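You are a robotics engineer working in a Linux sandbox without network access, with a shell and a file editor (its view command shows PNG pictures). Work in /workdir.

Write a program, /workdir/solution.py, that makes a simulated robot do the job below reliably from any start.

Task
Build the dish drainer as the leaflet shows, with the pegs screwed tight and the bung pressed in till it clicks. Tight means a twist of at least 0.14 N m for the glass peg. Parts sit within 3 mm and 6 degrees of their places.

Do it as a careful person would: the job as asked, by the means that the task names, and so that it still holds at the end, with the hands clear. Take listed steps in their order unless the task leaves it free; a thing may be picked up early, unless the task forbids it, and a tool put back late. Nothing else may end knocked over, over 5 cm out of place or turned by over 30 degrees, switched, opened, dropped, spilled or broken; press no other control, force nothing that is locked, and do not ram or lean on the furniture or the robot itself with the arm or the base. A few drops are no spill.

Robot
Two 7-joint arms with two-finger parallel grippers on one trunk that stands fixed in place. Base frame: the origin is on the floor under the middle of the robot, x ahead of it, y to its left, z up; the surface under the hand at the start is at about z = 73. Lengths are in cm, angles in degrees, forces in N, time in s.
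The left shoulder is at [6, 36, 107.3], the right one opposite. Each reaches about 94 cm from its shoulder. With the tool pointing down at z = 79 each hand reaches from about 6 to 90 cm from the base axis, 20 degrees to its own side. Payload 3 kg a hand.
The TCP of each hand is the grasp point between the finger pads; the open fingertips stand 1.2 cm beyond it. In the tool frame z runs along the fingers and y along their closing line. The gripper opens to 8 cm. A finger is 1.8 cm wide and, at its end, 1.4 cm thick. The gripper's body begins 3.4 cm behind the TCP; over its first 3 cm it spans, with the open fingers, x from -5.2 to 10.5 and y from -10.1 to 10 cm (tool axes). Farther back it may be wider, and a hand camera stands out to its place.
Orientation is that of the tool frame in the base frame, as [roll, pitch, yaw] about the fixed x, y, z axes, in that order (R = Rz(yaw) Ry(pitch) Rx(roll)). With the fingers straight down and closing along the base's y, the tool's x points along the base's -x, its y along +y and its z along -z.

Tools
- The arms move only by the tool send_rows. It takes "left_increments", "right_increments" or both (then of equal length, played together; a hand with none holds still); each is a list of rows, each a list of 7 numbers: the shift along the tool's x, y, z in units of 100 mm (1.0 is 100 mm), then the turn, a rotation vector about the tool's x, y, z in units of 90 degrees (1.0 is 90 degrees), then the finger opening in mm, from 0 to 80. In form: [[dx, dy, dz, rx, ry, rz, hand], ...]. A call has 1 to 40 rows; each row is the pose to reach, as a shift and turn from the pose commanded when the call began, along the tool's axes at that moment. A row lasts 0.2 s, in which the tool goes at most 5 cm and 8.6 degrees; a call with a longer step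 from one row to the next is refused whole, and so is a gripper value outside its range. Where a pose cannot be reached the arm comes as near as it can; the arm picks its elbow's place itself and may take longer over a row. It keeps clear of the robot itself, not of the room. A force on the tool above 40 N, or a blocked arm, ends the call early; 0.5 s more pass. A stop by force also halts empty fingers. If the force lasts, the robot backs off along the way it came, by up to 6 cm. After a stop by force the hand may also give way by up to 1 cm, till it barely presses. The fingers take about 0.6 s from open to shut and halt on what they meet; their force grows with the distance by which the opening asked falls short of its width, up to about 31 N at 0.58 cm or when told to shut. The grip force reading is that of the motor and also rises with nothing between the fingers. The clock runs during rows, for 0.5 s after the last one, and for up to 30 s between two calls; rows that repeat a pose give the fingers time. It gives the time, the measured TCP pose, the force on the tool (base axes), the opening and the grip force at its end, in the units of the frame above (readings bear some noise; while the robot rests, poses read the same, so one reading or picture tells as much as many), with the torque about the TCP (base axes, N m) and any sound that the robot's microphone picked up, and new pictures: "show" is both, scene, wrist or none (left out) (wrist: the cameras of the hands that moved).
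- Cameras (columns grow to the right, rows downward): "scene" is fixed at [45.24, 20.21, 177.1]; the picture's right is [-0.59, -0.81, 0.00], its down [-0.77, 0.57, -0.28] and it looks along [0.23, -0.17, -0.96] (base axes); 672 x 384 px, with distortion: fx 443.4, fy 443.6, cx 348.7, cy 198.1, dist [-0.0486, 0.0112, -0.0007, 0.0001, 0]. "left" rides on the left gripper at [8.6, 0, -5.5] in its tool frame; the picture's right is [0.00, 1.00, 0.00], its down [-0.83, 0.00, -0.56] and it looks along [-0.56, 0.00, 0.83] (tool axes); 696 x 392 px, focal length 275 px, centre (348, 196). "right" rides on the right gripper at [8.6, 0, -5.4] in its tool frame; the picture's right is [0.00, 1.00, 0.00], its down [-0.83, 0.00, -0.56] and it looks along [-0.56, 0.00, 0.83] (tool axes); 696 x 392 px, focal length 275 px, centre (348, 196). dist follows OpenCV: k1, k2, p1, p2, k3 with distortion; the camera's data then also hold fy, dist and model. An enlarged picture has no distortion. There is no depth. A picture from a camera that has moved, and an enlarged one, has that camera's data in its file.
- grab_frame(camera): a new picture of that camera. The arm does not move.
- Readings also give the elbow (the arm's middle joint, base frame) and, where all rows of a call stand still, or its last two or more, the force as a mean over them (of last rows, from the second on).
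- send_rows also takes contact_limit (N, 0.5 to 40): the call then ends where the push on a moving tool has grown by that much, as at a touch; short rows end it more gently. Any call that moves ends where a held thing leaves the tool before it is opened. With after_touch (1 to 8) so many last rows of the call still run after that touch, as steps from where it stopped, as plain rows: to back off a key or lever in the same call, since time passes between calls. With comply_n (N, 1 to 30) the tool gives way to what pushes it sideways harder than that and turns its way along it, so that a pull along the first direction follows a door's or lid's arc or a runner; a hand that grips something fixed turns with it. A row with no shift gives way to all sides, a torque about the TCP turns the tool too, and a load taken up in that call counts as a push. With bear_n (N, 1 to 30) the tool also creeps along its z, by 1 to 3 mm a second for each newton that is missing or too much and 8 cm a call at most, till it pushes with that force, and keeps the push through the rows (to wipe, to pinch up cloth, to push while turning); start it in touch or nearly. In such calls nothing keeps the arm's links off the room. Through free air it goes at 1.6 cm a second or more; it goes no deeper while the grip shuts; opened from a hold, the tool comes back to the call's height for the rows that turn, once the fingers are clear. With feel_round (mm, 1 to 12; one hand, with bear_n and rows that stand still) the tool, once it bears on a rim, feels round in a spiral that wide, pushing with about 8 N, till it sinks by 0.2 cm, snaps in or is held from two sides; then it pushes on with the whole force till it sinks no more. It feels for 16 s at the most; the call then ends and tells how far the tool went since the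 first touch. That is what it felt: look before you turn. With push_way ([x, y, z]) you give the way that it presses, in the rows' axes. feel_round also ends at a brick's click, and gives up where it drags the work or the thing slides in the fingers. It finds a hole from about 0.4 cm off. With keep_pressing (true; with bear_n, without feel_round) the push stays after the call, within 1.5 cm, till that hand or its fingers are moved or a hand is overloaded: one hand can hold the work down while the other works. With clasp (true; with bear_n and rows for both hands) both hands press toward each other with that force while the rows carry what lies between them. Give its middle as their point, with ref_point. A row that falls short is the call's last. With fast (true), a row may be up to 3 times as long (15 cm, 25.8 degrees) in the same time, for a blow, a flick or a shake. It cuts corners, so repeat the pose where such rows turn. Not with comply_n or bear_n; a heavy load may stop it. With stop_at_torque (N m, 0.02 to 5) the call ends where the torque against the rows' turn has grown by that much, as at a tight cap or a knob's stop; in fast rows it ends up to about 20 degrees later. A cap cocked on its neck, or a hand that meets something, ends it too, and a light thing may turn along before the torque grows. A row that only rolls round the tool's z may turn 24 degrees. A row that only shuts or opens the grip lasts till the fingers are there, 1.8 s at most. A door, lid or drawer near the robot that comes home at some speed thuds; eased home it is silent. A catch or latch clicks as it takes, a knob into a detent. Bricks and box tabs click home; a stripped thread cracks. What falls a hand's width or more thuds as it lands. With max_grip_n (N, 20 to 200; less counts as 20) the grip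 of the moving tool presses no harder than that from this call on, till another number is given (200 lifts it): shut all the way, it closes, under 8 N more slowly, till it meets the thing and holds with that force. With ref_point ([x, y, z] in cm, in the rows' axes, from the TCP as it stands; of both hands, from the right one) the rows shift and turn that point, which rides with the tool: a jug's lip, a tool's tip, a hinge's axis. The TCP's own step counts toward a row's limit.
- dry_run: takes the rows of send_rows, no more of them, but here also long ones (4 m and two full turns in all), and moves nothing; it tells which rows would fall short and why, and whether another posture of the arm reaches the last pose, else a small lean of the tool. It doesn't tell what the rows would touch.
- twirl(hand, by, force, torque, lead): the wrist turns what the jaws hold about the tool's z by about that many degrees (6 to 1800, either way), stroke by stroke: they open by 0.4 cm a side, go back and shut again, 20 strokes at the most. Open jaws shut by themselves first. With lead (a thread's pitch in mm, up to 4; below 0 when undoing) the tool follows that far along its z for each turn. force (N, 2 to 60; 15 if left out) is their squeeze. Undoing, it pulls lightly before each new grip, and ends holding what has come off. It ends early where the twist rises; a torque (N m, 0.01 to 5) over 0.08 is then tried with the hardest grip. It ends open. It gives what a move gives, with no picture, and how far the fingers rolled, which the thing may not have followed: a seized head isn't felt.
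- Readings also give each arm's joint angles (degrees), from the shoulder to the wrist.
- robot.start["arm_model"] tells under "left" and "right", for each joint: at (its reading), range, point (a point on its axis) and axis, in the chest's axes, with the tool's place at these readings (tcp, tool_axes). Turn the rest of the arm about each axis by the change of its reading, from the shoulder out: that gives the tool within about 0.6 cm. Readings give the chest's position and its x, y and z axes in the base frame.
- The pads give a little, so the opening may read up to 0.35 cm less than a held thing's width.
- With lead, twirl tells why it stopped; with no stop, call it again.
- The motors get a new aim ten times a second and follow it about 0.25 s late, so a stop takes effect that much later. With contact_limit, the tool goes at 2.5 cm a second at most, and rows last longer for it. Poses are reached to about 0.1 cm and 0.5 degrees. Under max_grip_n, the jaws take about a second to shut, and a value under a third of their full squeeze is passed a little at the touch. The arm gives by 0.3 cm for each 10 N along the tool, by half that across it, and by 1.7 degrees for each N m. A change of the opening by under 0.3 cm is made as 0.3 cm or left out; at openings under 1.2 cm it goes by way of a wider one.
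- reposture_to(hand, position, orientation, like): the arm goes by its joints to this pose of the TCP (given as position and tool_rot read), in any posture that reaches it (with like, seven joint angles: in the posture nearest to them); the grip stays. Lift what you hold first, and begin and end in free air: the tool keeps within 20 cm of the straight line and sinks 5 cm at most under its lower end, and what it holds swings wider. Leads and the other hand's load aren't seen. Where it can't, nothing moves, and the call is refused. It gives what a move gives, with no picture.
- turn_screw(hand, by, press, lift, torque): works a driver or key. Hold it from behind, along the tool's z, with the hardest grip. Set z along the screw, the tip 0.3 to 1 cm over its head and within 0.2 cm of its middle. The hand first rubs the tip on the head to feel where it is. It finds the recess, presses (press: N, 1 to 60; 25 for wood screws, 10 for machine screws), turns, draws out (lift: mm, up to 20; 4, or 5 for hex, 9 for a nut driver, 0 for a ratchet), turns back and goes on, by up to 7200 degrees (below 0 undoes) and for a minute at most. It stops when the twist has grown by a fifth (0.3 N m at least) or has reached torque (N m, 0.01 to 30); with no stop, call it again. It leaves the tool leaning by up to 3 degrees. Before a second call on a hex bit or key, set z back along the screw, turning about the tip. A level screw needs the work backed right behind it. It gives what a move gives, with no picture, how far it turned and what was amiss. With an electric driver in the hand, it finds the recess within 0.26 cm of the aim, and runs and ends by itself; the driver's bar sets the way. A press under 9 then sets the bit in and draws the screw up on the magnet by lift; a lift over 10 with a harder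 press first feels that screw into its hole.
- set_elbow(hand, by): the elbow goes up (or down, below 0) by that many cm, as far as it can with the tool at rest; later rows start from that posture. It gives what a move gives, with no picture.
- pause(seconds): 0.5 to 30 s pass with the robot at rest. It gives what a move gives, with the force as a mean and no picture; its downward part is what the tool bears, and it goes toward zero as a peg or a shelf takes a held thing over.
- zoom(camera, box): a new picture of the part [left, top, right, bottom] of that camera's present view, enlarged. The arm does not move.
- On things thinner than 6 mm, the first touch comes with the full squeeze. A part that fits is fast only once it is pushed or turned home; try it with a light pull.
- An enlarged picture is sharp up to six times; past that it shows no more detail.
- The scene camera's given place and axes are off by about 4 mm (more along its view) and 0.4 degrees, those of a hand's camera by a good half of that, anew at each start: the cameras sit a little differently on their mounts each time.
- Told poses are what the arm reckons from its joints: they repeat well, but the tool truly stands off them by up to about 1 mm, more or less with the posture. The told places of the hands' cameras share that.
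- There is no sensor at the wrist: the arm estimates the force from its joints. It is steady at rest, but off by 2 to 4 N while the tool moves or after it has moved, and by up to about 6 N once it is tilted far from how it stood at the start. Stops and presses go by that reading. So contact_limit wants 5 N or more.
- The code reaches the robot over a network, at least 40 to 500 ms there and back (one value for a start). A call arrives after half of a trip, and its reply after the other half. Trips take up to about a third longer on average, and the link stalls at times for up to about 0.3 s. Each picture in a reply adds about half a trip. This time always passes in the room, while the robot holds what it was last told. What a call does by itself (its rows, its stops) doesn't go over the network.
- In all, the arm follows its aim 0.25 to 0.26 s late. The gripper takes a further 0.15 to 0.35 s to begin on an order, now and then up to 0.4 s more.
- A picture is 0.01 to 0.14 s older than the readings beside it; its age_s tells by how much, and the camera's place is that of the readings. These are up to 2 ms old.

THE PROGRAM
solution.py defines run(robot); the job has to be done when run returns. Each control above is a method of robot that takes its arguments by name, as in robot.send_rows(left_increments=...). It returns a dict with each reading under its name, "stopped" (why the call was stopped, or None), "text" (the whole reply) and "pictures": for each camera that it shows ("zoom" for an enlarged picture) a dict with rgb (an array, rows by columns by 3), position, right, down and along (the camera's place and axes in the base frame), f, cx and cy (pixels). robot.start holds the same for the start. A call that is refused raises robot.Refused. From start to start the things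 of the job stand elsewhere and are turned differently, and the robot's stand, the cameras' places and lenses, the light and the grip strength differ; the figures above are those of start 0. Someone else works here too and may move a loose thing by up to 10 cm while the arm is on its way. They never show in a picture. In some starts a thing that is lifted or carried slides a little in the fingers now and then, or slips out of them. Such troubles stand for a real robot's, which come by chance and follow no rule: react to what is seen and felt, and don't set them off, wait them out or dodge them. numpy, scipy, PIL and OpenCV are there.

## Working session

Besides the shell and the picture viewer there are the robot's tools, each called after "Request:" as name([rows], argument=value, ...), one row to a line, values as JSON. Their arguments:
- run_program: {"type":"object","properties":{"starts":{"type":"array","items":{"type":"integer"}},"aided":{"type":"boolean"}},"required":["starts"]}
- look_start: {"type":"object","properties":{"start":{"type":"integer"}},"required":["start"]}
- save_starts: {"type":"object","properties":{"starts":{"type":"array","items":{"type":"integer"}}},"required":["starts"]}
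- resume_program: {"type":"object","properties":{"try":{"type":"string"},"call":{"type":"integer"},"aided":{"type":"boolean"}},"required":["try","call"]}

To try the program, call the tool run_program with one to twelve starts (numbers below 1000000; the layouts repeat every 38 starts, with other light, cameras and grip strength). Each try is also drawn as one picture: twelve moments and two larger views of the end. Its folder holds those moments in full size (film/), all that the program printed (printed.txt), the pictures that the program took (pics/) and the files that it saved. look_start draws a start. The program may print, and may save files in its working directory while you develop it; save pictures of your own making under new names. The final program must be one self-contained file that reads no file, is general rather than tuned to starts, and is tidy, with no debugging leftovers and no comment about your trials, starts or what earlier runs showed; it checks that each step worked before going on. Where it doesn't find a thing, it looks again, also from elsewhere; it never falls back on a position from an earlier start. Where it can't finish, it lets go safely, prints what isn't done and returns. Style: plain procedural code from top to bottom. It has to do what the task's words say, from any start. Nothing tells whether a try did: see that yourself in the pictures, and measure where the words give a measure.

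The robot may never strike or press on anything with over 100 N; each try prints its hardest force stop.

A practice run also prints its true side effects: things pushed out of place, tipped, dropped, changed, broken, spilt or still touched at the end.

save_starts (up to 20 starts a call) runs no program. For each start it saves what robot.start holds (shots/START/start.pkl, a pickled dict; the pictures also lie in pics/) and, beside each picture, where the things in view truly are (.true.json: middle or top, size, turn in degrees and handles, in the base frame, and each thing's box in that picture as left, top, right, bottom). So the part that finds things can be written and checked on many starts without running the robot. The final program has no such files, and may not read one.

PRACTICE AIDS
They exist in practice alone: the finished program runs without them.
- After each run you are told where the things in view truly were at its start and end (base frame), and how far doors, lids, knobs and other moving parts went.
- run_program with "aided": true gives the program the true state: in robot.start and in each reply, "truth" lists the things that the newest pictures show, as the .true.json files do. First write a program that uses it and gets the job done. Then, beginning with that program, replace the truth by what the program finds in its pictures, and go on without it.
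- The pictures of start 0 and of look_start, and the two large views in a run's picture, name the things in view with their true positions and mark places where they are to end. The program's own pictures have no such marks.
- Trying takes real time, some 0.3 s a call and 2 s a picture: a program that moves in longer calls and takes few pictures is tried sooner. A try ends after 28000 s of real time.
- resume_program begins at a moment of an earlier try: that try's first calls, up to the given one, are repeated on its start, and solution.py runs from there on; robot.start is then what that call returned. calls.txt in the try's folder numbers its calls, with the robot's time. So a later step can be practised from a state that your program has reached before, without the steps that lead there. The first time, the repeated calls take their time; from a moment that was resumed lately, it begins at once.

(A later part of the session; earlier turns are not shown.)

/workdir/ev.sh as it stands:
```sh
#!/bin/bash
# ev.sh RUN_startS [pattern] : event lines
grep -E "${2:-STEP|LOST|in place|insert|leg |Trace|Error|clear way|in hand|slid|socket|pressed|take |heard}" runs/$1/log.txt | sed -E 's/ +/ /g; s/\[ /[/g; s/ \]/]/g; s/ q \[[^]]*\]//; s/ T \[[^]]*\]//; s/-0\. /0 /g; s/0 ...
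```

Request:
run_program(starts=[0,1,3,5,6,7,9,10,11,13,16,17])

```text
start 0: the program ran to its end; ended at 787 s after 538 calls; force stops 0; side effects: none; picture: runs/014_start0/film.png
truly, at the start (base frame, cm): beech rail middle [72.5, -22.7, 75.0], turned 0.0 degrees; beech rail middle [80.1, -30.2, 75.0], turned 5.0 degrees; plate hoop middle [79.5, 32.9, 78.8], turned -90.0 degrees; plate hoop middle [79.5, 29.7, 78.8], turned -90.0 degrees; plate hoop middle [79.5, 26.5, 78.8], turned -90.0 degrees; plate hoop middle [79.5, 23.3, 78.8], turned -90.0 degrees; plate hoop middle [79.5, 20.1, 78.8], turned -90.0 degrees; cutlery holder middle [61.3, 32.1, 78.5], turned -29.0 degrees; cutlery divider middle [64.2, 21.3, 79.2], turned -90.0 degrees; glass peg middle [61.0, -35.0, 78.3], turned 90.0 degrees; glass peg middle [66.8, -35.0, 78.3], turned 90.0 degrees; glass peg middle [72.6, -35.0, 78.3], turned 90.0 degrees; glass peg middle [78.4, -35.0, 78.3], turned 90.0 degrees; drain bung middle [75.4, -38.7, 75.1], turned 101.0 degrees; drainer base middle [71.5, -1.5, 76.2], turned -90.0 degrees; grey parts board middle [72.5, -1.5, 74.8], turned -90.0 degrees
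truly, at the end (base frame, cm): beech rail middle [77.0, 2.2, 76.6], turned 89.0 degrees; beech rail middle [66.0, 2.3, 76.6], turned 89.0 degrees; plate hoop middle [71.5, 2.3, 80.6], turned -90.0 degrees; plate hoop middle [79.5, 29.7, 78.8], turned -90.0 degrees; plate hoop middle [79.5, 26.5, 78.8], turned -90.0 degrees; plate hoop middle [79.5, 23.3, 78.8], turned -90.0 degrees; plate hoop middle [79.5, 20.1, 78.8], turned -90.0 degrees; cutlery holder middle [61.3, 32.1, 78.5], turned -29.0 degrees; cutlery divider middle [64.2, 21.3, 79.2], turned -90.0 degrees; glass peg middle [61.0, -35.0, 78.3], turned 90.0 degrees; glass peg middle [66.8, -35.0, 78.3], turned 90.0 degrees; glass peg middle [72.6, -35.0, 78.3], turned 90.0 degrees; glass peg middle [78.4, -35.0, 78.3], turned 90.0 degrees; drain bung middle [75.4, -38.7, 75.1], turned 101.0 degrees; palm brush middle [68.0, 72.5, 77.4], turned 90.0 degrees

start 1: the program ran to its end; ended at 513 s after 311 calls; force stops 0; side effects: none; picture: runs/014_start1/film.png
truly, at the start (base frame, cm): beech rail middle [72.5, -22.7, 75.0], turned 0.0 degrees; beech rail middle [77.2, -28.3, 75.0], turned -2.0 degrees; plate hoop middle [79.5, 32.9, 78.8], turned -90.0 degrees; plate hoop middle [79.5, 29.7, 78.8], turned -90.0 degrees; plate hoop middle [79.5, 26.5, 78.8], turned -90.0 degrees; plate hoop middle [79.5, 23.3, 78.8], turned -90.0 degrees; plate hoop middle [79.5, 20.1, 78.8], turned -90.0 degrees; cutlery holder middle [64.0, 34.8, 78.5], turned 124.0 degrees; cutlery divider middle [64.2, 21.3, 79.2], turned -90.0 degrees; glass peg middle [61.0, -35.0, 78.3], turned 90.0 degrees; glass peg middle [66.8, -35.0, 78.3], turned 90.0 degrees; glass peg middle [72.6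, -35.0, 78.3], turned 90.0 degrees; glass peg middle [78.4, -35.0, 78.3], turned 90.0 degrees; drain bung middle [88.5, -37.4, 74.2], turned 30.0 degrees; drainer base middle [71.5, -1.5, 76.2], turned -90.0 degrees; grey parts board middle [72.5, -1.5, 74.8], turned -90.0 degrees
truly, at the end (base frame, cm): beech rail middle [68.2, 0.8, 76.1], turned -113.0 degrees; beech rail middle [77.6, 2.0, 76.6], turned -91.0 degrees; plate hoop middle [71.5, 2.0, 79.8], turned -91.0 degrees; plate hoop middle [79.5, 29.7, 78.8], turned -90.0 degrees; plate hoop middle [79.5, 26.5, 78.8], turned -90.0 degrees; plate hoop middle [79.5, 23.3, 78.8], turned -90.0 degrees; plate hoop middle [79.5, 20.1, 78.8], turned -90.0 degrees; cutlery holder middle [64.0, 34.8, 78.5], turned 124.0 degrees; cutlery divider middle [64.2, 21.3, 79.2], turned -90.0 degrees; glass peg middle [61.0, -35.0, 78.3], turned 90.0 degrees; glass peg middle [66.8, -35.0, 78.3], turned 90.0 degrees; glass peg middle [72.6, -35.0, 78.3], turned 90.0 degrees; glass peg middle [78.4, -35.0, 78.3], turned 90.0 degrees; drain bung middle [88.5, -37.4, 74.2], turned 30.0 degrees; drainer base middle [72.0, -1.5, 76.2], turned -91.0 degrees; grey parts board middle [72.5, -1.5, 74.8], turned -90.0 degrees
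oop = [p for p in S['parts'] if p['kind'] == 'hoop' and p['fitted']][0]; hand = 'left'
           ~~~~~~~~~~~~~~~~~~~~~~~~~~~~~~~~~~~~~~~~~~~~~~~~~~~~~~~~~~~~~~^^^
IndexError: list index out of range

start 3: the program ran to its end; ended at 799 s after 524 calls; force stops 0; side effects: none; picture: runs/014_start3/film.png
truly, at the start (base frame, cm): beech rail middle [67.5, -12.7, 75.0], turned 0.0 degrees; beech rail middle [67.5, -18.5, 75.0], turned 0.0 degrees; plate hoop middle [74.5, 42.9, 78.8], turned -90.0 degrees; plate hoop middle [74.5, 39.7, 78.8], turned -90.0 degrees; plate hoop middle [74.5, 36.5, 78.8], turned -90.0 degrees; plate hoop middle [74.5, 33.3, 78.8], turned -90.0 degrees; plate hoop middle [74.5, 30.1, 78.8], turned -90.0 degrees; cutlery holder middle [61.9, 41.6, 78.5], turned 1.0 degrees; cutlery divider middle [59.2, 31.3, 79.2], turned -90.0 degrees; glass peg middle [56.0, -25.0, 78.3], turned 90.0 degrees; glass peg middle [61.8, -25.0, 78.3], turned 90.0 degrees; glass peg middle [67.6, -25.0, 78.3], turned 90.0 degrees; glass peg middle [73.4, -25.0, 78.3], turned 90.0 degrees; drain bung middle [77.4, -23.6, 75.1], turned 1.0 degrees; grey parts board middle [67.5, 8.5, 74.8], turned -90.0 degrees; drainer base middle [66.5, 8.5, 76.2], turned -90.0 degrees
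truly, at the end (base frame, cm): beech rail middle [72.1, 12.3, 76.6], turned -90.0 degrees; beech rail middle [61.1, 12.3, 76.6], turned 90.0 degrees; plate hoop middle [74.5, 42.9, 78.8], turned -90.0 degrees; plate hoop middle [74.5, 39.7, 78.8], turned -90.0 degrees; plate hoop middle [66.6, 12.3, 80.6], turned -90.0 degrees; plate hoop middle [74.5, 33.3, 78.8], turned -90.0 degrees; plate hoop middle [74.5, 30.1, 78.8], turned -90.0 degrees; cutlery holder middle [61.9, 41.6, 78.5], turned 1.0 degrees; cutlery divider middle [59.2, 31.3, 79.2], turned -90.0 degrees; glass peg middle [56.0, -25.0, 78.3], turned 90.0 degrees; glass peg middle [61.8, -25.0, 78.3], turned 90.0 degrees; glass peg middle [67.6, -25.0, 78.3], turned 90.0 degrees; glass peg middle [73.4, -25.0, 78.3], turned 90.0 degrees; drain bung middle [77.4, -23.5, 75.1], turned 1.0 degrees

start 5: the program ran to its end; ended at 774 s after 548 calls; force stops 0; side effects: none; picture: runs/014_start5/film.png
truly, at the start (base frame, cm): beech rail middle [67.5, -27.7, 75.0], turned 0.0 degrees; beech rail middle [67.5, -33.5, 75.0], turned 0.0 degrees; plate hoop middle [74.5, 27.9, 78.8], turned -90.0 degrees; plate hoop middle [74.5, 24.7, 78.8], turned -90.0 degrees; plate hoop middle [74.5, 21.5, 78.8], turned -90.0 degrees; plate hoop middle [74.5, 18.3, 78.8], turned -90.0 degrees; plate hoop middle [74.5, 15.1, 78.8], turned -90.0 degrees; cutlery holder middle [62.4, 32.8, 78.3], turned 155.0 degrees; cutlery divider middle [59.2, 16.3, 79.2], turned -90.0 degrees; glass peg middle [56.0, -40.0, 78.3], turned 90.0 degrees; glass peg middle [61.8, -40.0, 78.3], turned 90.0 degrees; glass peg middle [67.6, -40.0, 78.3], turned 90.0 degrees; glass peg middle [73.4,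 -40.0, 78.3], turned 90.0 degrees; drain bung middle [83.4, -39.9, 74.2], turned 109.0 degrees; bottle pump middle [55.1, 67.0, 79.6], turned 0.0 degrees; palm brush middle [63.0, 67.5, 77.4], turned 90.0 degrees
truly, at the end (base frame, cm): beech rail middle [72.1, -3.2, 76.6], turned 90.0 degrees; beech rail middle [61.1, -3.2, 76.6], turned 90.0 degrees; plate hoop middle [66.6, -3.2, 80.6], turned -90.0 degrees; plate hoop middle [74.5, 24.7, 78.8], turned -90.0 degrees; plate hoop middle [74.5, 21.5, 78.8], turned -90.0 degrees; plate hoop middle [74.5, 18.3, 78.8], turned -90.0 degrees; plate hoop middle [74.5, 15.1, 78.8], turned -90.0 degrees; cutlery holder middle [62.5, 33.0, 78.3], turned 156.0 degrees; cutlery divider middle [59.2, 16.3, 79.2], turned -90.0 degrees; glass peg middle [56.0, -40.0, 78.3], turned 90.0 degrees; glass peg middle [61.8, -40.0, 78.3], turned 90.0 degrees; glass peg middle [67.6, -40.0, 78.3], turned 90.0 degrees; glass peg middle [73.4, -40.0, 78.3], turned 90.0 degrees; drain bung middle [83.4, -39.9, 74.2], turned 109.0 degrees; bottle pump middle [55.1, 67.0, 79.6], turned 0.0 degrees; palm brush middle [63.0, 67.5, 77.4], turned 90.0 degrees

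start 6: the program ran to its end; ended at 925 s after 593 calls; force stops 0; side effects: none; picture: runs/014_start6/film.png
truly, at the start (base frame, cm): beech rail middle [67.5, -17.7, 75.0], turned 0.0 degrees; beech rail middle [67.5, -23.5, 75.0], turned 0.0 degrees; plate hoop middle [74.5, 37.9, 78.8], turned -90.0 degrees; plate hoop middle [74.5, 34.7, 78.8], turned -90.0 degrees; plate hoop middle [74.5, 31.5, 78.8], turned -90.0 degrees; plate hoop middle [74.5, 28.3, 78.8], turned -90.0 degrees; plate hoop middle [74.5, 25.1, 78.8], turned -90.0 degrees; cutlery holder middle [55.1, 36.3, 78.5], turned 63.0 degrees; cutlery divider middle [59.2, 26.3, 79.2], turned -90.0 degrees; glass peg middle [56.0, -30.0, 78.3], turned 90.0 degrees; glass peg middle [61.8, -30.0, 78.3], turned 90.0 degrees; glass peg middle [67.6, -30.0, 78.3], turned 90.0 degrees; glass peg middle [73.4, -30.0, 78.3], turned 90.0 degrees; drain bung middle [84.4, -22.6, 74.2], turned -94.0 degrees; drainer base middle [66.5, 3.5, 76.2], turned -90.0 degrees; grey parts board middle [67.5, 3.5, 74.8], turned -90.0 degrees
truly, at the end (base frame, cm): beech rail middle [72.0, 7.1, 76.6], turned 90.0 degrees; beech rail middle [61.0, 7.0, 76.6], turned 90.0 degrees; plate hoop middle [74.5, 37.9, 78.8], turned -90.0 degrees; plate hoop middle [66.5, 7.1, 80.6], turned -90.0 degrees; plate hoop middle [74.5, 31.5, 78.8], turned -90.0 degrees; plate hoop middle [74.5, 28.3, 78.8], turned -90.0 degrees; plate hoop middle [74.5, 25.1, 78.8], turned -90.0 degrees; cutlery holder middle [55.1, 36.3, 78.5], turned 63.0 degrees; cutlery divider middle [59.1, 26.3, 79.2], turned -90.0 degrees; glass peg middle [56.0, -30.0, 78.3], turned 90.0 degrees; glass peg middle [61.8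, -30.0, 78.3], turned 90.0 degrees; glass peg middle [67.6, -30.0, 78.3], turned 90.0 degrees; glass peg middle [73.4, -30.0, 78.3], turned 90.0 degrees; drain bung middle [84.4, -22.6, 74.2], turned -94.0 degrees

start 7: the program ran to its end; ended at 289 s after 192 calls; force stops 0; side effects: none; picture: runs/014_start7/film.png
truly, at the start (base frame, cm): beech rail middle [60.6, -16.8, 75.0], turned -179.0 degrees; beech rail middle [67.5, -23.5, 75.0], turned 0.0 degrees; plate hoop middle [74.5, 37.9, 78.8], turned -90.0 degrees; plate hoop middle [74.5, 34.7, 78.8], turned -90.0 degrees; plate hoop middle [74.5, 31.5, 78.8], turned -90.0 degrees; plate hoop middle [74.5, 28.3, 78.8], turned -90.0 degrees; plate hoop middle [74.5, 25.1, 78.8], turned -90.0 degrees; cutlery holder middle [56.7, 38.0, 78.5], turned 89.0 degrees; cutlery divider middle [59.2, 26.3, 79.2], turned -90.0 degrees; glass peg middle [56.0, -30.0, 78.3], turned 90.0 degrees; glass peg middle [61.8, -30.0, 78.3], turned 90.0 degrees; glass peg middle [67.6, -30.0, 78.3], turned 90.0 degrees; glass peg middle [73.4, -30.0, 78.3], turned 90.0 degrees; drain bung middle [82.1, -25.0, 75.1], turned 26.0 degrees; drainer base middle [66.5, 3.5, 76.2], turned -90.0 degrees; grey parts board middle [67.5, 3.5, 74.8], turned -90.0 degrees
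truly, at the end (base frame, cm): beech rail middle [72.0, 7.2, 76.6], turned 90.0 degrees; beech rail middle [61.0, 7.2, 76.6], turned 90.0 degrees; plate hoop middle [74.5, 37.9, 78.8], turned -90.0 degrees; plate hoop middle [66.5, 7.5, 80.6], turned -90.0 degrees; plate hoop middle [74.5, 31.5, 78.8], turned -90.0 degrees; plate hoop middle [74.5, 28.3, 78.8], turned -90.0 degrees; plate hoop middle [74.5, 25.1, 78.8], turned -90.0 degrees; cutlery holder middle [56.7, 38.0, 78.5], turned 89.0 degrees; cutlery divider middle [59.2, 26.3, 79.2], turned -90.0 degrees; glass peg middle [56.0, -30.0, 78.3], turned 90.0 degrees; glass peg middle [61.8, -30.0, 78.3], turned 90.0 degrees; glass peg middle [67.6, -30.0, 78.3], turned 90.0 degrees; glass peg middle [73.4, -30.0, 78.3], turned 90.0 degrees; drain bung middle [82.1, -25.0, 75.1], turned 26.0 degrees

start 9: the program ran to its end; ended at 790 s after 555 calls; force stops 0; side effects: none; picture: runs/014_start9/film.png
truly, at the start (base frame, cm): beech rail middle [77.5, -12.7, 75.0], turned 0.0 degrees; beech rail middle [77.5, -18.5, 75.0], turned 0.0 degrees; plate hoop middle [84.5, 42.9, 78.8], turned -90.0 degrees; plate hoop middle [84.5, 39.7, 78.8], turned -90.0 degrees; plate hoop middle [84.5, 36.5, 78.8], turned -90.0 degrees; plate hoop middle [84.5, 33.3, 78.8], turned -90.0 degrees; plate hoop middle [84.5, 30.1, 78.8], turned -90.0 degrees; cutlery holder middle [65.0, 45.5, 78.5], turned 10.0 degrees; cutlery divider middle [69.2, 31.3, 79.2], turned -90.0 degrees; glass peg middle [66.0, -25.0, 78.3], turned 90.0 degrees; glass peg middle [71.8, -25.0, 78.3], turned 90.0 degrees; glass peg middle [77.6, -25.0, 78.3], turned 90.0 degrees; glass peg middle [83.4, -25.0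, 78.3], turned 90.0 degrees; drain bung middle [64.5, -29.1, 75.1], turned -125.0 degrees; drainer base middle [76.5, 8.5, 76.2], turned -90.0 degrees; grey parts board middle [77.5, 8.5, 74.8], turned -90.0 degrees
truly, at the end (base frame, cm): beech rail middle [77.9, 11.8, 76.6], turned 90.0 degrees; beech rail middle [66.9, 11.9, 76.6], turned 90.0 degrees; plate hoop middle [84.5, 42.9, 78.8], turned -90.0 degrees; plate hoop middle [72.4, 11.9, 80.6], turned -90.0 degrees; plate hoop middle [84.5, 36.5, 78.8], turned -90.0 degrees; plate hoop middle [84.5, 33.3, 78.8], turned -90.0 degrees; plate hoop middle [84.5, 30.1, 78.8], turned -90.0 degrees; cutlery holder middle [65.0, 45.5, 78.5], turned 10.0 degrees; cutlery divider middle [69.1, 31.3, 79.2], turned -90.0 degrees; glass peg middle [66.0, -25.0, 78.3], turned 90.0 degrees; glass peg middle [71.8, -25.0, 78.3], turned 90.0 degrees; glass peg middle [55.6, 16.6, 77.3], turned 118.0 degrees; glass peg middle [83.4, -25.0, 78.3], turned 90.0 degrees; drain bung middle [64.5, -29.1, 75.1], turned -125.0 degrees; bottle pump middle [65.0, 82.0, 79.6], turned 0.0 degrees

start 10: the program ran to its end; ended at 766 s after 535 calls; force stops 0; side effects: none; picture: runs/014_start10/film.png
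truly, at the start (base frame, cm): beech rail middle [70.9, -23.2, 75.0], turned -177.0 degrees; beech rail middle [73.6, -29.2, 75.0], turned -173.0 degrees; plate hoop middle [74.5, 32.9, 78.8], turned -90.0 degrees; plate hoop middle [74.5, 29.7, 78.8], turned -90.0 degrees; plate hoop middle [74.5, 26.5, 78.8], turned -90.0 degrees; plate hoop middle [74.5, 23.3, 78.8], turned -90.0 degrees; plate hoop middle [74.5, 20.1, 78.8], turned -90.0 degrees; cutlery holder middle [55.4, 31.6, 78.5], turned -172.0 degrees; cutlery divider middle [59.2, 21.3, 79.2], turned -90.0 degrees; glass peg middle [56.0, -35.0, 78.3], turned 90.0 degrees; glass peg middle [61.8, -35.0, 78.3], turned 90.0 degrees; glass peg middle [67.6, -35.0, 78.3], turned 90.0 degrees; glass peg middle [73.4, -35.0, 78.3], turned 90.0 degrees; drain bung middle [79.3, -35.0, 75.2], turned 90.0 degrees; bottle pump middle [55.1, 72.0, 79.6], turned 0.0 degrees; palm brush middle [63.0, 72.5, 77.4], turned 90.0 degrees
truly, at the end (base frame, cm): beech rail middle [72.3, 2.0, 76.6], turned -90.0 degrees; beech rail middle [61.3, 2.0, 76.6], turned -90.0 degrees; plate hoop middle [66.7, 2.0, 80.6], turned -90.0 degrees; plate hoop middle [74.5, 29.7, 78.8], turned -90.0 degrees; plate hoop middle [74.5, 26.5, 78.8], turned -90.0 degrees; plate hoop middle [74.5, 23.3, 78.8], turned -90.0 degrees; plate hoop middle [74.5, 20.1, 78.8], turned -90.0 degrees; cutlery holder middle [55.4, 31.6, 78.5], turned -172.0 degrees; cutlery divider middle [59.2, 21.3, 79.2], turned -90.0 degrees; glass peg middle [56.0, -35.0, 78.3], turned 90.0 degrees; glass peg middle [61.8, -35.0, 78.3], turned 90.0 degrees; glass peg middle [67.6, -35.0, 78.3], turned 90.0 degrees; glass peg middle [73.4, -35.0, 78.3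], turned 90.0 degrees; drain bung middle [79.3, -35.0, 75.2], turned 90.0 degrees; bottle pump middle [55.1, 72.0, 79.6], turned 0.0 degrees; palm brush middle [63.0, 72.5, 77.4], turned 90.0 degrees

start 11: the program ran to its end; ended at 783 s after 543 calls; force stops 0; side effects: none; picture: runs/014_start11/film.png
truly, at the start (base frame, cm): beech rail middle [72.5, -17.7, 75.0], turned 0.0 degrees; beech rail middle [72.5, -23.5, 75.0], turned 0.0 degrees; plate hoop middle [79.5, 37.9, 78.8], turned -90.0 degrees; plate hoop middle [79.5, 34.7, 78.8], turned -90.0 degrees; plate hoop middle [79.5, 31.5, 78.8], turned -90.0 degrees; plate hoop middle [79.5, 28.3, 78.8], turned -90.0 degrees; plate hoop middle [79.5, 25.1, 78.8], turned -90.0 degrees; cutlery holder middle [55.5, 37.7, 78.1], turned -178.0 degrees; cutlery divider middle [64.2, 26.3, 79.2], turned -90.0 degrees; glass peg middle [61.0, -30.0, 78.3], turned 90.0 degrees; glass peg middle [66.8, -30.0, 78.3], turned 90.0 degrees; glass peg middle [72.6, -30.0, 78.3], turned 90.0 degrees; glass peg middle [78.4, -30.0, 78.3], turned 90.0 degrees; drain bung middle [55.0, -32.4, 74.2], turned -89.0 degrees; drainer base middle [71.5, 3.5, 76.2], turned -90.0 degrees; grey parts board middle [72.5, 3.5, 74.8], turned -90.0 degrees
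truly, at the end (base frame, cm): beech rail middle [77.0, 7.2, 76.6], turned 90.0 degrees; beech rail middle [66.0, 7.3, 76.6], turned 90.0 degrees; plate hoop middle [79.5, 37.9, 78.8], turned -90.0 degrees; plate hoop middle [71.4, 7.1, 80.6], turned -90.0 degrees; plate hoop middle [79.5, 31.5, 78.8], turned -90.0 degrees; plate hoop middle [79.5, 28.3, 78.8], turned -90.0 degrees; plate hoop middle [79.5, 25.1, 78.8], turned -90.0 degrees; cutlery holder middle [55.4, 37.7, 78.1], turned -180.0 degrees; cutlery divider middle [64.1, 26.3, 79.2], turned -90.0 degrees; glass peg middle [61.0, -30.0, 78.3], turned 90.0 degrees; glass peg middle [66.8, -30.0, 78.3], turned 90.0 degrees; glass peg middle [50.6, 11.6, 77.3], turned 136.0 degrees; glass peg middle [78.4, -30.0, 78.3], turned 90.0 degrees; drain bung middle [55.0, -32.4, 74.2], turned -89.0 degrees; palm brush middle [68.0, 77.5, 77.4], turned 90.0 degrees

start 13: the program ran to its end; ended at 347 s after 230 calls; force stops 0; side effects: none; picture: runs/014_start13/film.png
truly, at the start (base frame, cm): beech rail middle [62.1, -18.3, 75.0], turned -175.0 degrees; beech rail middle [67.5, -23.5, 75.0], turned 0.0 degrees; plate hoop middle [74.5, 37.9, 78.8], turned -90.0 degrees; plate hoop middle [74.5, 34.7, 78.8], turned -90.0 degrees; plate hoop middle [74.5, 31.5, 78.8], turned -90.0 degrees; plate hoop middle [74.5, 28.3, 78.8], turned -90.0 degrees; plate hoop middle [74.5, 25.1, 78.8], turned -90.0 degrees; cutlery holder middle [54.7, 34.6, 78.5], turned 75.0 degrees; cutlery divider middle [59.2, 26.3, 79.2], turned -90.0 degrees; glass peg middle [56.0, -30.0, 78.3], turned 90.0 degrees; glass peg middle [61.8, -30.0, 78.3], turned 90.0 degrees; glass peg middle [67.6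, -30.0, 78.3], turned 90.0 degrees; glass peg middle [73.4, -30.0, 78.3], turned 90.0 degrees; drain bung middle [81.6, -38.3, 74.1], turned 100.0 degrees; grey parts board middle [67.5, 3.5, 74.8], turned -90.0 degrees; drainer base middle [66.5, 3.5, 76.2], turned -90.0 degrees
truly, at the end (base frame, cm): beech rail middle [71.9, 7.3, 76.6], turned 90.0 degrees; beech rail middle [60.9, 7.3, 76.6], turned 90.0 degrees; plate hoop middle [74.5, 37.9, 78.8], turned -90.0 degrees; plate hoop middle [66.4, 7.7, 80.6], turned -90.0 degrees; plate hoop middle [74.5, 31.5, 78.8], turned -90.0 degrees; plate hoop middle [74.5, 28.3, 78.8], turned -90.0 degrees; plate hoop middle [74.5, 25.1, 78.8], turned -90.0 degrees; cutlery holder middle [54.7, 34.6, 78.5], turned 74.0 degrees; cutlery divider middle [59.2, 26.3, 79.2], turned -90.0 degrees; glass peg middle [56.0, -30.0, 78.3], turned 90.0 degrees; glass peg middle [61.8, -30.0, 78.3], turned 90.0 degrees; glass peg middle [67.6, -30.0, 78.3], turned 90.0 degrees; glass peg middle [73.4, -30.0, 78.3], turned 90.0 degrees; drain bung middle [81.6, -38.3, 74.1], turned 100.0 degrees

start 16: the program ran to its end; ended at 303 s after 176 calls; force stops 0; side effects: none; picture: runs/014_start16/film.png
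truly, at the start (base frame, cm): beech rail middle [67.5, -27.7, 75.0], turned 0.0 degrees; beech rail middle [67.5, -33.5, 75.0], turned 0.0 degrees; plate hoop middle [74.5, 27.9, 78.8], turned -90.0 degrees; plate hoop middle [74.5, 24.7, 78.8], turned -90.0 degrees; plate hoop middle [74.5, 21.5, 78.8], turned -90.0 degrees; plate hoop middle [74.5, 18.3, 78.8], turned -90.0 degrees; plate hoop middle [74.5, 15.1, 78.8], turned -90.0 degrees; cutlery holder middle [63.1, 33.0, 78.3], turned 160.0 degrees; cutlery divider middle [59.2, 16.3, 79.2], turned -90.0 degrees; glass peg middle [56.0, -40.0, 78.3], turned 90.0 degrees; glass peg middle [61.8, -40.0, 78.3], turned 90.0 degrees; glass peg middle [67.6, -40.0, 78.3], turned 90.0 degrees; glass peg middle [73.4, -40.0, 78.3], turned 90.0 degrees; drain bung middle [78.3, -43.9, 75.1], turned -95.0 degrees; drainer base middle [66.5, -6.5, 76.2], turned -90.0 degrees; grey parts board middle [67.5, -6.5, 74.8], turned -90.0 degrees
truly, at the end (base frame, cm): beech rail middle [72.2, -2.8, 76.6], turned 90.0 degrees; beech rail middle [61.2, -2.8, 76.6], turned 90.0 degrees; plate hoop middle [66.7, -2.8, 80.6], turned -90.0 degrees; plate hoop middle [74.5, 24.7, 78.8], turned -90.0 degrees; plate hoop middle [74.5, 21.5, 78.8], turned -90.0 degrees; plate hoop middle [74.5, 18.3, 78.8], turned -90.0 degrees; plate hoop middle [74.5, 15.1, 78.8], turned -90.0 degrees; cutlery holder middle [63.1, 33.0, 78.3], turned 161.0 degrees; cutlery divider middle [59.2, 16.3, 79.2], turned -90.0 degrees; glass peg middle [56.0, -40.0, 78.3], turned 90.0 degrees; glass peg middle [61.8, -40.0, 78.3], turned 90.0 degrees; glass peg middle [67.6, -40.0, 78.3], turned 90.0 degrees; glass peg middle [73.4, -40.0, 78.3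], turned 90.0 degrees; drain bung middle [78.3, -43.9, 75.1], turned -95.0 degrees
oop = [p for p in S['parts'] if p['kind'] == 'hoop' and p['fitted']][0]; hand = 'left'
           ~~~~~~~~~~~~~~~~~~~~~~~~~~~~~~~~~~~~~~~~~~~~~~~~~~~~~~~~~~~~~~^^^
IndexError: list index out of range

start 17: the program ran to its end; ended at 772 s after 488 calls; force stops 0; side effects: none; picture: runs/014_start17/film.png
truly, at the start (base frame, cm): beech rail middle [73.8, -22.9, 75.0], turned 0.0 degrees; beech rail middle [72.5, -28.5, 75.0], turned 0.0 degrees; plate hoop middle [79.5, 32.9, 78.8], turned -90.0 degrees; plate hoop middle [79.5, 29.7, 78.8], turned -90.0 degrees; plate hoop middle [79.5, 26.5, 78.8], turned -90.0 degrees; plate hoop middle [79.5, 23.3, 78.8], turned -90.0 degrees; plate hoop middle [79.5, 20.1, 78.8], turned -90.0 degrees; cutlery holder middle [61.9, 30.2, 78.5], turned -135.0 degrees; cutlery divider middle [64.2, 21.3, 79.2], turned -90.0 degrees; glass peg middle [61.0, -35.0, 78.3], turned 90.0 degrees; glass peg middle [66.8, -35.0, 78.3], turned 90.0 degrees; glass peg middle [72.6, -35.0, 78.3], turned 90.0 degrees; glass peg middle [78.4, -35.0, 78.3], turned 90.0 degrees; drain bung middle [62.0, -43.4, 74.1], turned 56.0 degrees; drainer base middle [71.5, -1.5, 76.2], turned -90.0 degrees; grey parts board middle [72.5, -1.5, 74.8], turned -90.0 degrees
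truly, at the end (base frame, cm): beech rail middle [77.0, 2.0, 76.6], turned 90.0 degrees; beech rail middle [66.0, 2.0, 76.6], turned 90.0 degrees; plate hoop middle [71.5, 2.0, 80.6], turned -90.0 degrees; plate hoop middle [79.5, 29.7, 78.8], turned -90.0 degrees; plate hoop middle [79.5, 26.5, 78.8], turned -90.0 degrees; plate hoop middle [79.5, 23.3, 78.8], turned -90.0 degrees; plate hoop middle [79.5, 20.1, 78.8], turned -90.0 degrees; cutlery holder middle [61.9, 30.2, 78.5], turned -135.0 degrees; cutlery divider middle [64.1, 21.3, 79.2], turned -90.0 degrees; glass peg middle [61.0, -35.0, 78.3], turned 90.0 degrees; glass peg middle [66.8, -35.0, 78.3], turned 90.0 degrees; glass peg middle [50.5, 6.5, 77.3], turned 140.0 degrees; glass peg middle [78.4, -35.0, 78.3], turned 90.0 degrees; drain bung middle [62.0, -43.4, 74.1], turned 56.0 degrees; bottle pump middle [60.1, 72.0, 79.6], turned 0.0 degrees; palm brush middle [68.0, 72.5, 77.4], turned 90.0 degrees
```

```bash
cd /workdir; cat > t34.py <<'EOF'
import glob,re,sys,numpy as np,collections
run=sys.argv[1]; R=collections.defaultdict(list); D=collections.defaultdict(list)
for f in sorted(glob.glob(f'runs/{run}_start*/log.txt')):
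    s=f.split('start')[1].split('/')[0]
    for l in open(f):
        w=l.split()
        if len(w)>3 and w[2]=='RES': R[w[3]].append((float(w[-1]),float(w[7]),s))
        if len(w)>3 and w[2]=='DRAG': D[w[3]].append((s,' '.join(w[4:])))
        if len(w)>2 and w[2] in('MISSED','NOT'): print(s,l.strip())
for v in sorted(R):
    a=np.array([r[:2] for r in R[v]]); print(v,len(a),'fell',(abs(a[:,0])>1.2).sum(),'z %.2f'%a[:,1].mean(),' '.join('%.1f'%x for x in a[:,0]))
for h in D:
    print(h)
    for d in D[h]: print('  ',*d)
EOF
python3 t34.py 014
```

```text
13 344.8 #229 NOT IN
7 286.4 #191 NOT IN
0 34 fell 12 z 0.06 -0.6 -0.3 3.8 -5.1 -5.0 2.4 0.5 0.8 0.2 0.3 0.3 -5.0 -3.2 0.5 0.6 0.5 -0.1 0.4 0.4 0.3 0.2 0.4 0.9 0.7 -2.8 -4.1 -2.2 -2.0 0.4 0.2 -0.1 -4.9 0.2 -3.5
1 34 fell 11 z 0.18 -3.4 0.5 0.3 -3.9 0.4 -4.7 0.5 0.6 0.5 -0.1 0.4 -0.0 -3.7 0.2 -2.4 0.1 -4.5 -5.0 -4.8 0.3 -0.2 0.2 -5.1 -0.1 -0.0 0.3 -3.1 0.0 0.6 0.5 0.5 0.6 -0.0 -5.0
2 34 fell 11 z 0.51 0.1 2.4 -2.3 0.2 -0.1 2.5 0.7 -3.7 0.5 -0.2 0.2 0.4 0.2 -0.1 0.1 0.3 -0.1 -5.0 0.7 -0.1 3.5 0.5 0.2 -4.5 2.9 0.6 0.3 -4.8 -5.1 0.4 0.1 -0.5 -0.1 -4.7
3 33 fell 10 z 0.05 0.5 -0.5 -5.4 -0.2 0.1 0.1 0.3 0.3 -0.1 0.3 -3.0 -4.4 0.6 0.4 0.5 -0.0 0.1 0.4 -4.6 -0.0 2.0 -0.1 0.2 -2.9 -4.9 0.4 -5.0 -4.9 0.0 -5.1 0.5 0.2 0.2
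4 34 fell 11 z 0.03 -2.5 0.1 0.5 0.2 0.8 0.6 -4.9 -4.0 -4.9 0.3 -3.3 -2.2 0.2 0.5 0.4 0.4 -0.0 0.0 0.9 0.1 0.1 -4.0 0.6 0.1 -0.1 -5.1 -4.6 -4.7 0.5 0.5 -4.9 0.1 0.2 -0.2
5 34 fell 12 z 0.16 -0.5 -2.5 -3.9 0.4 0.5 0.3 0.3 0.3 0.2 0.4 -4.3 -0.1 0.3 -3.5 0.4 -4.6 0.3 0.2 0.2 0.5 3.8 0.0 -4.8 -2.9 0.2 -3.7 -4.9 0.4 0.5 0.4 -3.9 0.2 0.3 -4.9
x
   0 -3.39 -3.38 z 0.23 f 0.2 => -4.93
   0 2.37 2.37 z 0.29 f 0.1 => -0.04
   0 -5.40 -5.40 z 0.26 f 2.0 => -5.29
   0 -3.93 -3.97 z 0.24 f 1.0 => -5.00
   10 2.51 2.54 z 0.24 f 2.7 => 2.64
   10 -3.68 -3.65 z 0.22 f 1.4 => -5.08
   11 -4.87 -4.90 z 0.25 f 1.3 => -5.00
   11 -4.31 -4.37 z 0.24 f 2.1 => -5.02
   11 -2.21 -2.22 z 0.28 f 4.3 => -2.49
   13 -3.73 -3.78 z 0.26 f 1.6 => -4.71
   17 -2.38 -2.33 z 0.27 f 2.3 => 0.12
   3 -5.01 -4.94 z 0.22 f 2.2 => -4.93
   3 1.98 1.99 z 0.27 f 3.2 => -0.31
   5 -4.82 -4.92 z 0.20 f 1.9 => -5.17
   5 -2.87 -2.88 z 0.24 f 1.9 => -3.96
   5 -2.80 -2.80 z 0.24 f 1.9 => -3.88
   6 -5.07 -5.00 z 0.22 f 0.9 => -5.01
   6 -3.09 -3.03 z 0.27 f 0.9 => -3.45
   6 -2.25 -2.29 z 0.23 f 0.8 => -2.89
   6 -4.80 -4.75 z 0.26 f 0.4 => -4.83
   6 -5.08 -4.98 z 0.22 f 0.0 => -5.10
   9 -4.86 -4.85 z 0.24 f 2.4 => -5.47
   9 -4.88 -4.97 z 0.23 f 0.6 => -5.24
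   9 -4.91 -4.95 z 0.22 f 0.7 => -4.86
y0
   0 -2.45 -2.50 z 0.30 f 2.2 => 0.34
   0 3.80 3.82 z 0.31 f 1.5 => 4.31
   0 -3.93 -3.90 z 0.27 f 1.7 => -5.08
   10 -4.96 -4.95 z 0.20 f 2.7 => -5.14
   10 2.44 2.50 z 0.25 f 2.0 => 0.15
   10 -3.95 -3.96 z 0.22 f 1.0 => -4.99
   11 -3.05 -3.04 z 0.21 f 1.9 => -3.55
   11 -4.37 -4.48 z 0.22 f 2.1 => -4.98
   13 -3.16 -3.23 z 0.28 f 2.7 => -0.00
   17 -4.56 -4.59 z 0.23 f 3.6 => -5.06
   3 -4.59 -4.59 z 0.23 f 2.5 => -5.13
   3 3.47 3.50 z 0.27 f 2.8 => 4.65
   5 -3.97 -4.09 z 0.20 f 3.0 => 0.25
   5 -2.94 -2.95 z 0.22 f 3.6 => -0.16
   5 2.86 3.00 z 0.22 f 2.6 => -0.09
   6 -4.12 -4.14 z 0.26 f 1.2 => -4.77
   6 -4.88 -4.82 z 0.25 f 0.8 => -4.86
   6 -4.61 -4.55 z 0.24 f -0.3 => 0.64
   6 -4.90 -4.90 z 0.23 f 1.9 => 0.70
   9 -3.89 -3.96 z 0.26 f 1.9 => -4.84
   9 -5.02 -4.95 z 0.27 f 1.3 => -1.35
   9 -3.48 -3.43 z 0.23 f 0.6 => -4.93
y1
   0 -2.46 -2.44 z 0.27 f 1.9 => -2.82
   0 -2.27 -2.34 z 0.30 f 1.5 => 0.23
   0 -5.10 -5.14 z 0.25 f 1.8 => -5.25
   10 -4.71 -4.73 z 0.20 f 2.2 => -5.05
   10 -4.90 -4.89 z 0.22 f 3.7 => -4.93
   11 -3.34 -3.49 z 0.20 f 1.6 => -5.21
   11 -5.05 -5.03 z 0.22 f 0.8 => -5.23
   17 -3.50 -3.49 z 0.26 f 1.8 => -3.79
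   17 -4.50 -4.56 z 0.25 f 2.6 => -4.82
   3 -4.99 -4.92 z 0.25 f 1.0 => -4.94
   3 -4.84 -4.83 z 0.24 f 3.4 => -4.83
   3 3.77 3.75 z 0.25 f 2.4 => 4.80
   5 -5.06 -5.02 z 0.20 f 1.0 => -5.13
   5 -4.50 -4.46 z 0.21 f 2.7 => -4.96
   5 -4.88 -4.98 z 0.19 f 3.2 => -4.98
   6 -3.70 -3.78 z 0.26 f 0.1 => 0.48
   6 -4.99 -4.93 z 0.24 f 1.4 => -5.11
   6 -4.68 -4.64 z 0.23 f 0.1 => 0.36
   6 -1.97 -1.96 z 0.27 f 0.1 => 0.29
   9 -5.08 -5.12 z 0.24 f 1.7 => -5.04
   9 -4.65 -4.42 z 0.23 f 2.0 => -4.81
```

```bash
cd /workdir; ./ev.sh 014_start1 "" 150 | head -70
```

```text
#36 leg rail right 14.9 True [83.18 -28.54 75.76 0 0 0 178.23] [76.99 -3.98 77.37 0 0 0 90.02]
#40 take rail right q0.98 [-0.01 0.16 0 -0.01 0.13 0.05] [77.19 -28.51 73.96]
#46 in hand rail q1.00 [0 0 0 -0.04 -0.13 0.39]
#46 socket q0.00 [0 0 0 0 0 0]
#48 insert rail short 1.00 of 2.9
#50 insert wiggled short -0.05
#50 insert rail short -0.05 of 2.9
#51 insert pushed short -0.05 0
#54 in place rail q0.88 [-0.05 0 -0.09 0.02 -0.12 0.04]
#54 STEP rail True
#54 leg rail right 44.4 False [62.04 -22.75 75.8 -0.06 -30 0 -0.12] [49.91 -8.91 94.95 -42.43 -42.43 0 135.]
#56 take rail right q1.00 [-0.04 -0.08 -0.01 0 -0.07 -0.12] [72.47 -22.7 75.99]
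#63 in hand rail q0.55 [0.01 0 0.01 -0.01 -0.03 0.01]
#63 slid? q0.60 [0.01 0 0.01 -0.01 0.13 0.01]
#63 slid? q0.94 [-0.4 0 0.46 -0.01 2.64 0.02]
#67 leg rail right 14.8 True [50.81 -9.82 83.12 42.43 42.43 0 135.] [65.84 0.64 77.03 -30 -0.12 0 90.23]
#70 take rail right q0.68 [0 0.19 -1.13 2.43 0 0.05] [48.85 -8.12 84.47]
#70 leg rail right 14.8 True [49.92 -9.11 83.12 40.61 44.17 0 137.46] [65.84 0.64 77.03 -30 -0.12 0 90.23]
#73 take rail right q0.69 [0 -0.01 -0.13 0.03 0.01 -0.03] [48.76 -8.03 84.47]
#80 in hand rail q0.67 [-0.08 -0.01 0.01 -0.03 -0.23 0.02]
#80 socket q0.00 [0 0 0 0 0 0]
#84 insert rail short 0.99 of 2.9
#86 insert wiggled short 0.97
#87 insert rail short 0.43 of 2.9
#89 insert wiggled short 0.42
#90 insert rail short 0.38 of 2.9
#92 insert wiggled short 0.46
#93 insert rail short 0.34 of 2.9
#97 in hand rail q0.28 [0 0.03 -0.01 -1.16 1.31 2.06]
#97 slid? q0.54 [-0.03 0 -0.11 -0.02 18.8 0.05]
#97 slid? q0.66 [0.13 0 -0.04 -0.02 19.06 0.06]
#97 slid? q0.65 [0.16 0 -0.04 -0.02 19.03 0.05]
#97 socket q0.00 [0 0 0 0 0 0]
#103 in hand rail q0.63 [0 0.01 -0.02 0 0.1 0.03]
#103 socket q0.00 [0 0 0 0 0 0]
#107 insert rail short 1.45 of 2.9
#109 insert wiggled short 1.45
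#110 insert rail short 0.15 of 2.9
#112 insert pushed short 0.16 0
#115 in place rail q0.00 [0 0 0 0 0 -0]
#127 in place rail q0.00 [0 0 0 0 0 0]
#127 in place rail q0.05 [0 -0.02 0.25 0.22 -0.83 -1.27]
#127 in place rail q0.12 [0.01 0.04 -0.04 -0.3 -0.2 -1.07]
#142 STEP rail False
#142 leg hoop left 4.2 True [79.48 32.93 83.02 0 0 0 0.11] [71.42 2. 84.88 0 0 0 0.11]
#144 take hoop left q0.92 [0.11 -0.07 -0.01 -0.25 0 -0.07] [79.59 32.85 74.48]
#150 in hand hoop q0.95 [0.03 0 0.02 -0.71 0.08 -0.07]
#150 socket q0.72 [-0.03 -0.03 0 0 0 0.02]
#154 insert hoop short 0.05 of 1.4
#155 insert pushed short 0.01 0
#158 in place hoop q0.00 [0 0 0 0 0 -0]
#166 in place hoop q0.02 [0 0.01 0.42 -2.92 -0.01 0]
#166 in place hoop q0.00 [0 0 0 0 0 0]
#166 in place hoop q0.19 [0.02 -0.02 -0.06 4.35 0.07 0.19]
#179 leg hoop right 4.6 True [70.25 2.17 83.98 0.95 -8.49 0 -2.49] [71.36 2.02 84.75 0 0 0 0.27]
#183 take hoop right q0.92 [0.06 -0.01 -0.01 0.17 -0.01 -0.08] [71.58 2.3 75.54]
#190 in hand hoop q0.90 [0 0 0.04 1.27 -0.08 0.17]
#190 socket q0.67 [-0.03 0.03 0 0 0 0.01]
#192 insert hoop short -0.01 of 1.4
#194 insert pushed short -0.53 0
#197 in place hoop q0.00 [0 0 0 0 0 -0]
#206 in place hoop q0.21 [-0.01 -0.01 -0.03 2.94 -0.05 -0.11]
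#206 in place hoop q0.00 [0 0 0 0 0 -0]
#206 in place hoop q0.00 [0 0 0 0 0 -0]
#219 leg hoop left 4.6 True [70.89 2.13 84. -0.61 -8.54 0 0.39] [72. 2.02 84.76 0 0 0 -0.72]
#221 take hoop left q0.89 [0.09 -0.04 -0.02 -0.14 0.07 -0.09] [72.24 2. 75.56]
#227 in hand hoop q0.94 [-0.01 0 0.02 -0.18 -0.1 -0.15]
#227 socket q0.72 [0 0.03 0 0 0 0.02]
#229 insert hoop short 0.04 of 1.4
#230 insert pushed short -0.09 0
```

```bash
cd /workdir; ./ev.sh 014_start16 "" 150 | tail -32; for s in 7 13; do echo; ./ev.sh 014_start$s "insert|in hand|slid|socket|RES|NOT" | tail -34 | head -16; done
```

```text
#56 in place rail q0.98 [0.04 0.02 -0.01 -0.19 0.09 -0.04]
#56 STEP rail True
#56 leg rail right 18.8 False [76.67 -33.37 76.38 0.07 15. 0 -0.28] [45.51 -5.17 75.3 -15. 0 0 90]
#59 take rail right q1.00 [0.2 0.17 0.02 -0.01 -0.11 0.02] [67.71 -33.16 74.62]
#65 in hand rail q0.51 [0.01 0.11 0.01 -0.32 0.37 1.65]
#65 slid? q0.71 [0.02 0.22 0.01 -0.08 0.29 0.84]
#65 slid? q0.75 [0 0.22 0.02 -0.56 0.44 0.66]
#69 leg rail left 5.2 True [45.51 -14.33 75.02 0 0 0 -90] [60.95 -2.63 77.72 0 0 0 -89.82]
#72 take rail left q0.99 [0.25 0.51 -0.02 0 0.28 1.28] [46.02 -14.58 73.5]
#72 leg rail left 5.3 True [46.02 -14.59 75. 0.28 0.01 0 -88.72] [60.95 -2.63 77.72 0 0 0 -89.82]
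#75 take rail left q0.99 [0.04 -0.02 0 0 0.02 -0.04] [46. -14.62 73.5]
#82 in hand rail q0.89 [0.15 0.01 0.05 0.01 -0.19 0.02]
#82 socket q0.00 [0 0 0 0 0 -0]
#85 insert rail short 1.95 of 2.9
#87 insert wiggled short -0.03
#87 insert rail short -0.03 of 2.9
#88 insert pushed short -0.03 0
#91 in place rail q0.94 [0.04 0.03 0.05 -0.24 0.48 -0.08]
#91 STEP rail True
#91 leg hoop left 4.3 True [74.48 27.92 83.57 0 0 0 0.02] [66.71 -2.82 85.21 0 0 0 0.19]
#93 take hoop left q0.92 [0.03 -0.03 -0.01 -0.08 0.07 0.01] [74.52 27.9 75.03]
#100 in hand hoop q0.92 [-0.01 0 0 -0.91 -0.04 0.09]
#100 socket q0.73 [0.02 -0.03 0 0 0 0.02]
#103 insert hoop short 0.14 of 1.4
#104 insert pushed short 0.14 0
#107 in place hoop q0.00 [0 0 0 0 0 0]
#115 in place hoop q0.12 [-0.03 -0.01 -0.03 2.41 -0.09 0.15]
#115 in place hoop q0.00 [0 0 0 0 0 -0]
#115 in place hoop q0.73 [-0.01 0.01 0.06 -1.05 -0.02 -0.08]
#176 STEP False
#176 Traceback (most recent call last):
list index out of range

#81 insert rail short 2.85 of 2.9
#83 insert wiggled short 0.98
#84 insert rail short -0.03 of 2.9
#85 insert pushed short -0.03 0
#97 in hand hoop q0.92 [0.07 0.01 -0.04 0.46 -0.11 -0.08]
#97 socket q0.69 [-0.01 0.01 0 0 0 -0.09]
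#101 insert hoop short 0.08 of 1.4
#102 insert pushed short 0.08 0
#121 in hand hoop q0.96 [-0.01 0.01 -0.04 0 -0.79 -0.05]
#121 socket q0.72 [-0.06 0.03 0 0 0 -0.02]
#123 insert hoop short 0.08 of 1.4
#124 insert pushed short 0.07 0
#128 RES 5 w 0.46 z 0.20 [0.7 -1.8 -0.1] lean 0.42
#135 in hand hoop q0.95 [0.05 0.01 -0.05 0.39 -0.68 -0.09]
#135 socket q0.75 [-0.06 -0.03 0 0 0 0.03]
#137 insert hoop short 0.06 of 1.4

#106 socket q0.75 [0.01 -0.04 0 0 0 0.07]
#108 insert hoop short 0.02 of 1.4
#109 insert pushed short 0.02 0
#128 in hand hoop q0.93 [-0.01 0 -0.02 -0.1 -0.27 -0.05]
#128 socket q0.73 [-0.06 0.01 0 0 0 0.08]
#130 insert hoop short 0.05 of 1.4
#131 insert pushed short 0.05 0
#135 RES 5 w 0.46 z 0.21 [0.4 -1.2 1.5] lean 0.26
#142 in hand hoop q0.93 [0.02 -0.01 0 -0.03 -0.13 -0.08]
#142 socket q0.77 [-0.06 0.01 0 0 0 0.04]
#144 insert hoop short 0.04 of 1.4
#145 insert pushed short 0.04 0
#149 RES 1 w 0.49 z 0.16 [1.5 -0.4 0.4] lean -3.73
#167 in hand hoop q0.94 [0.01 0 0 -0.81 0.16 -0.13]
#167 socket q0.72 [-0.01 0.04 0 0 0 0.02]
#169 insert hoop short 0.02 of 1.4
```

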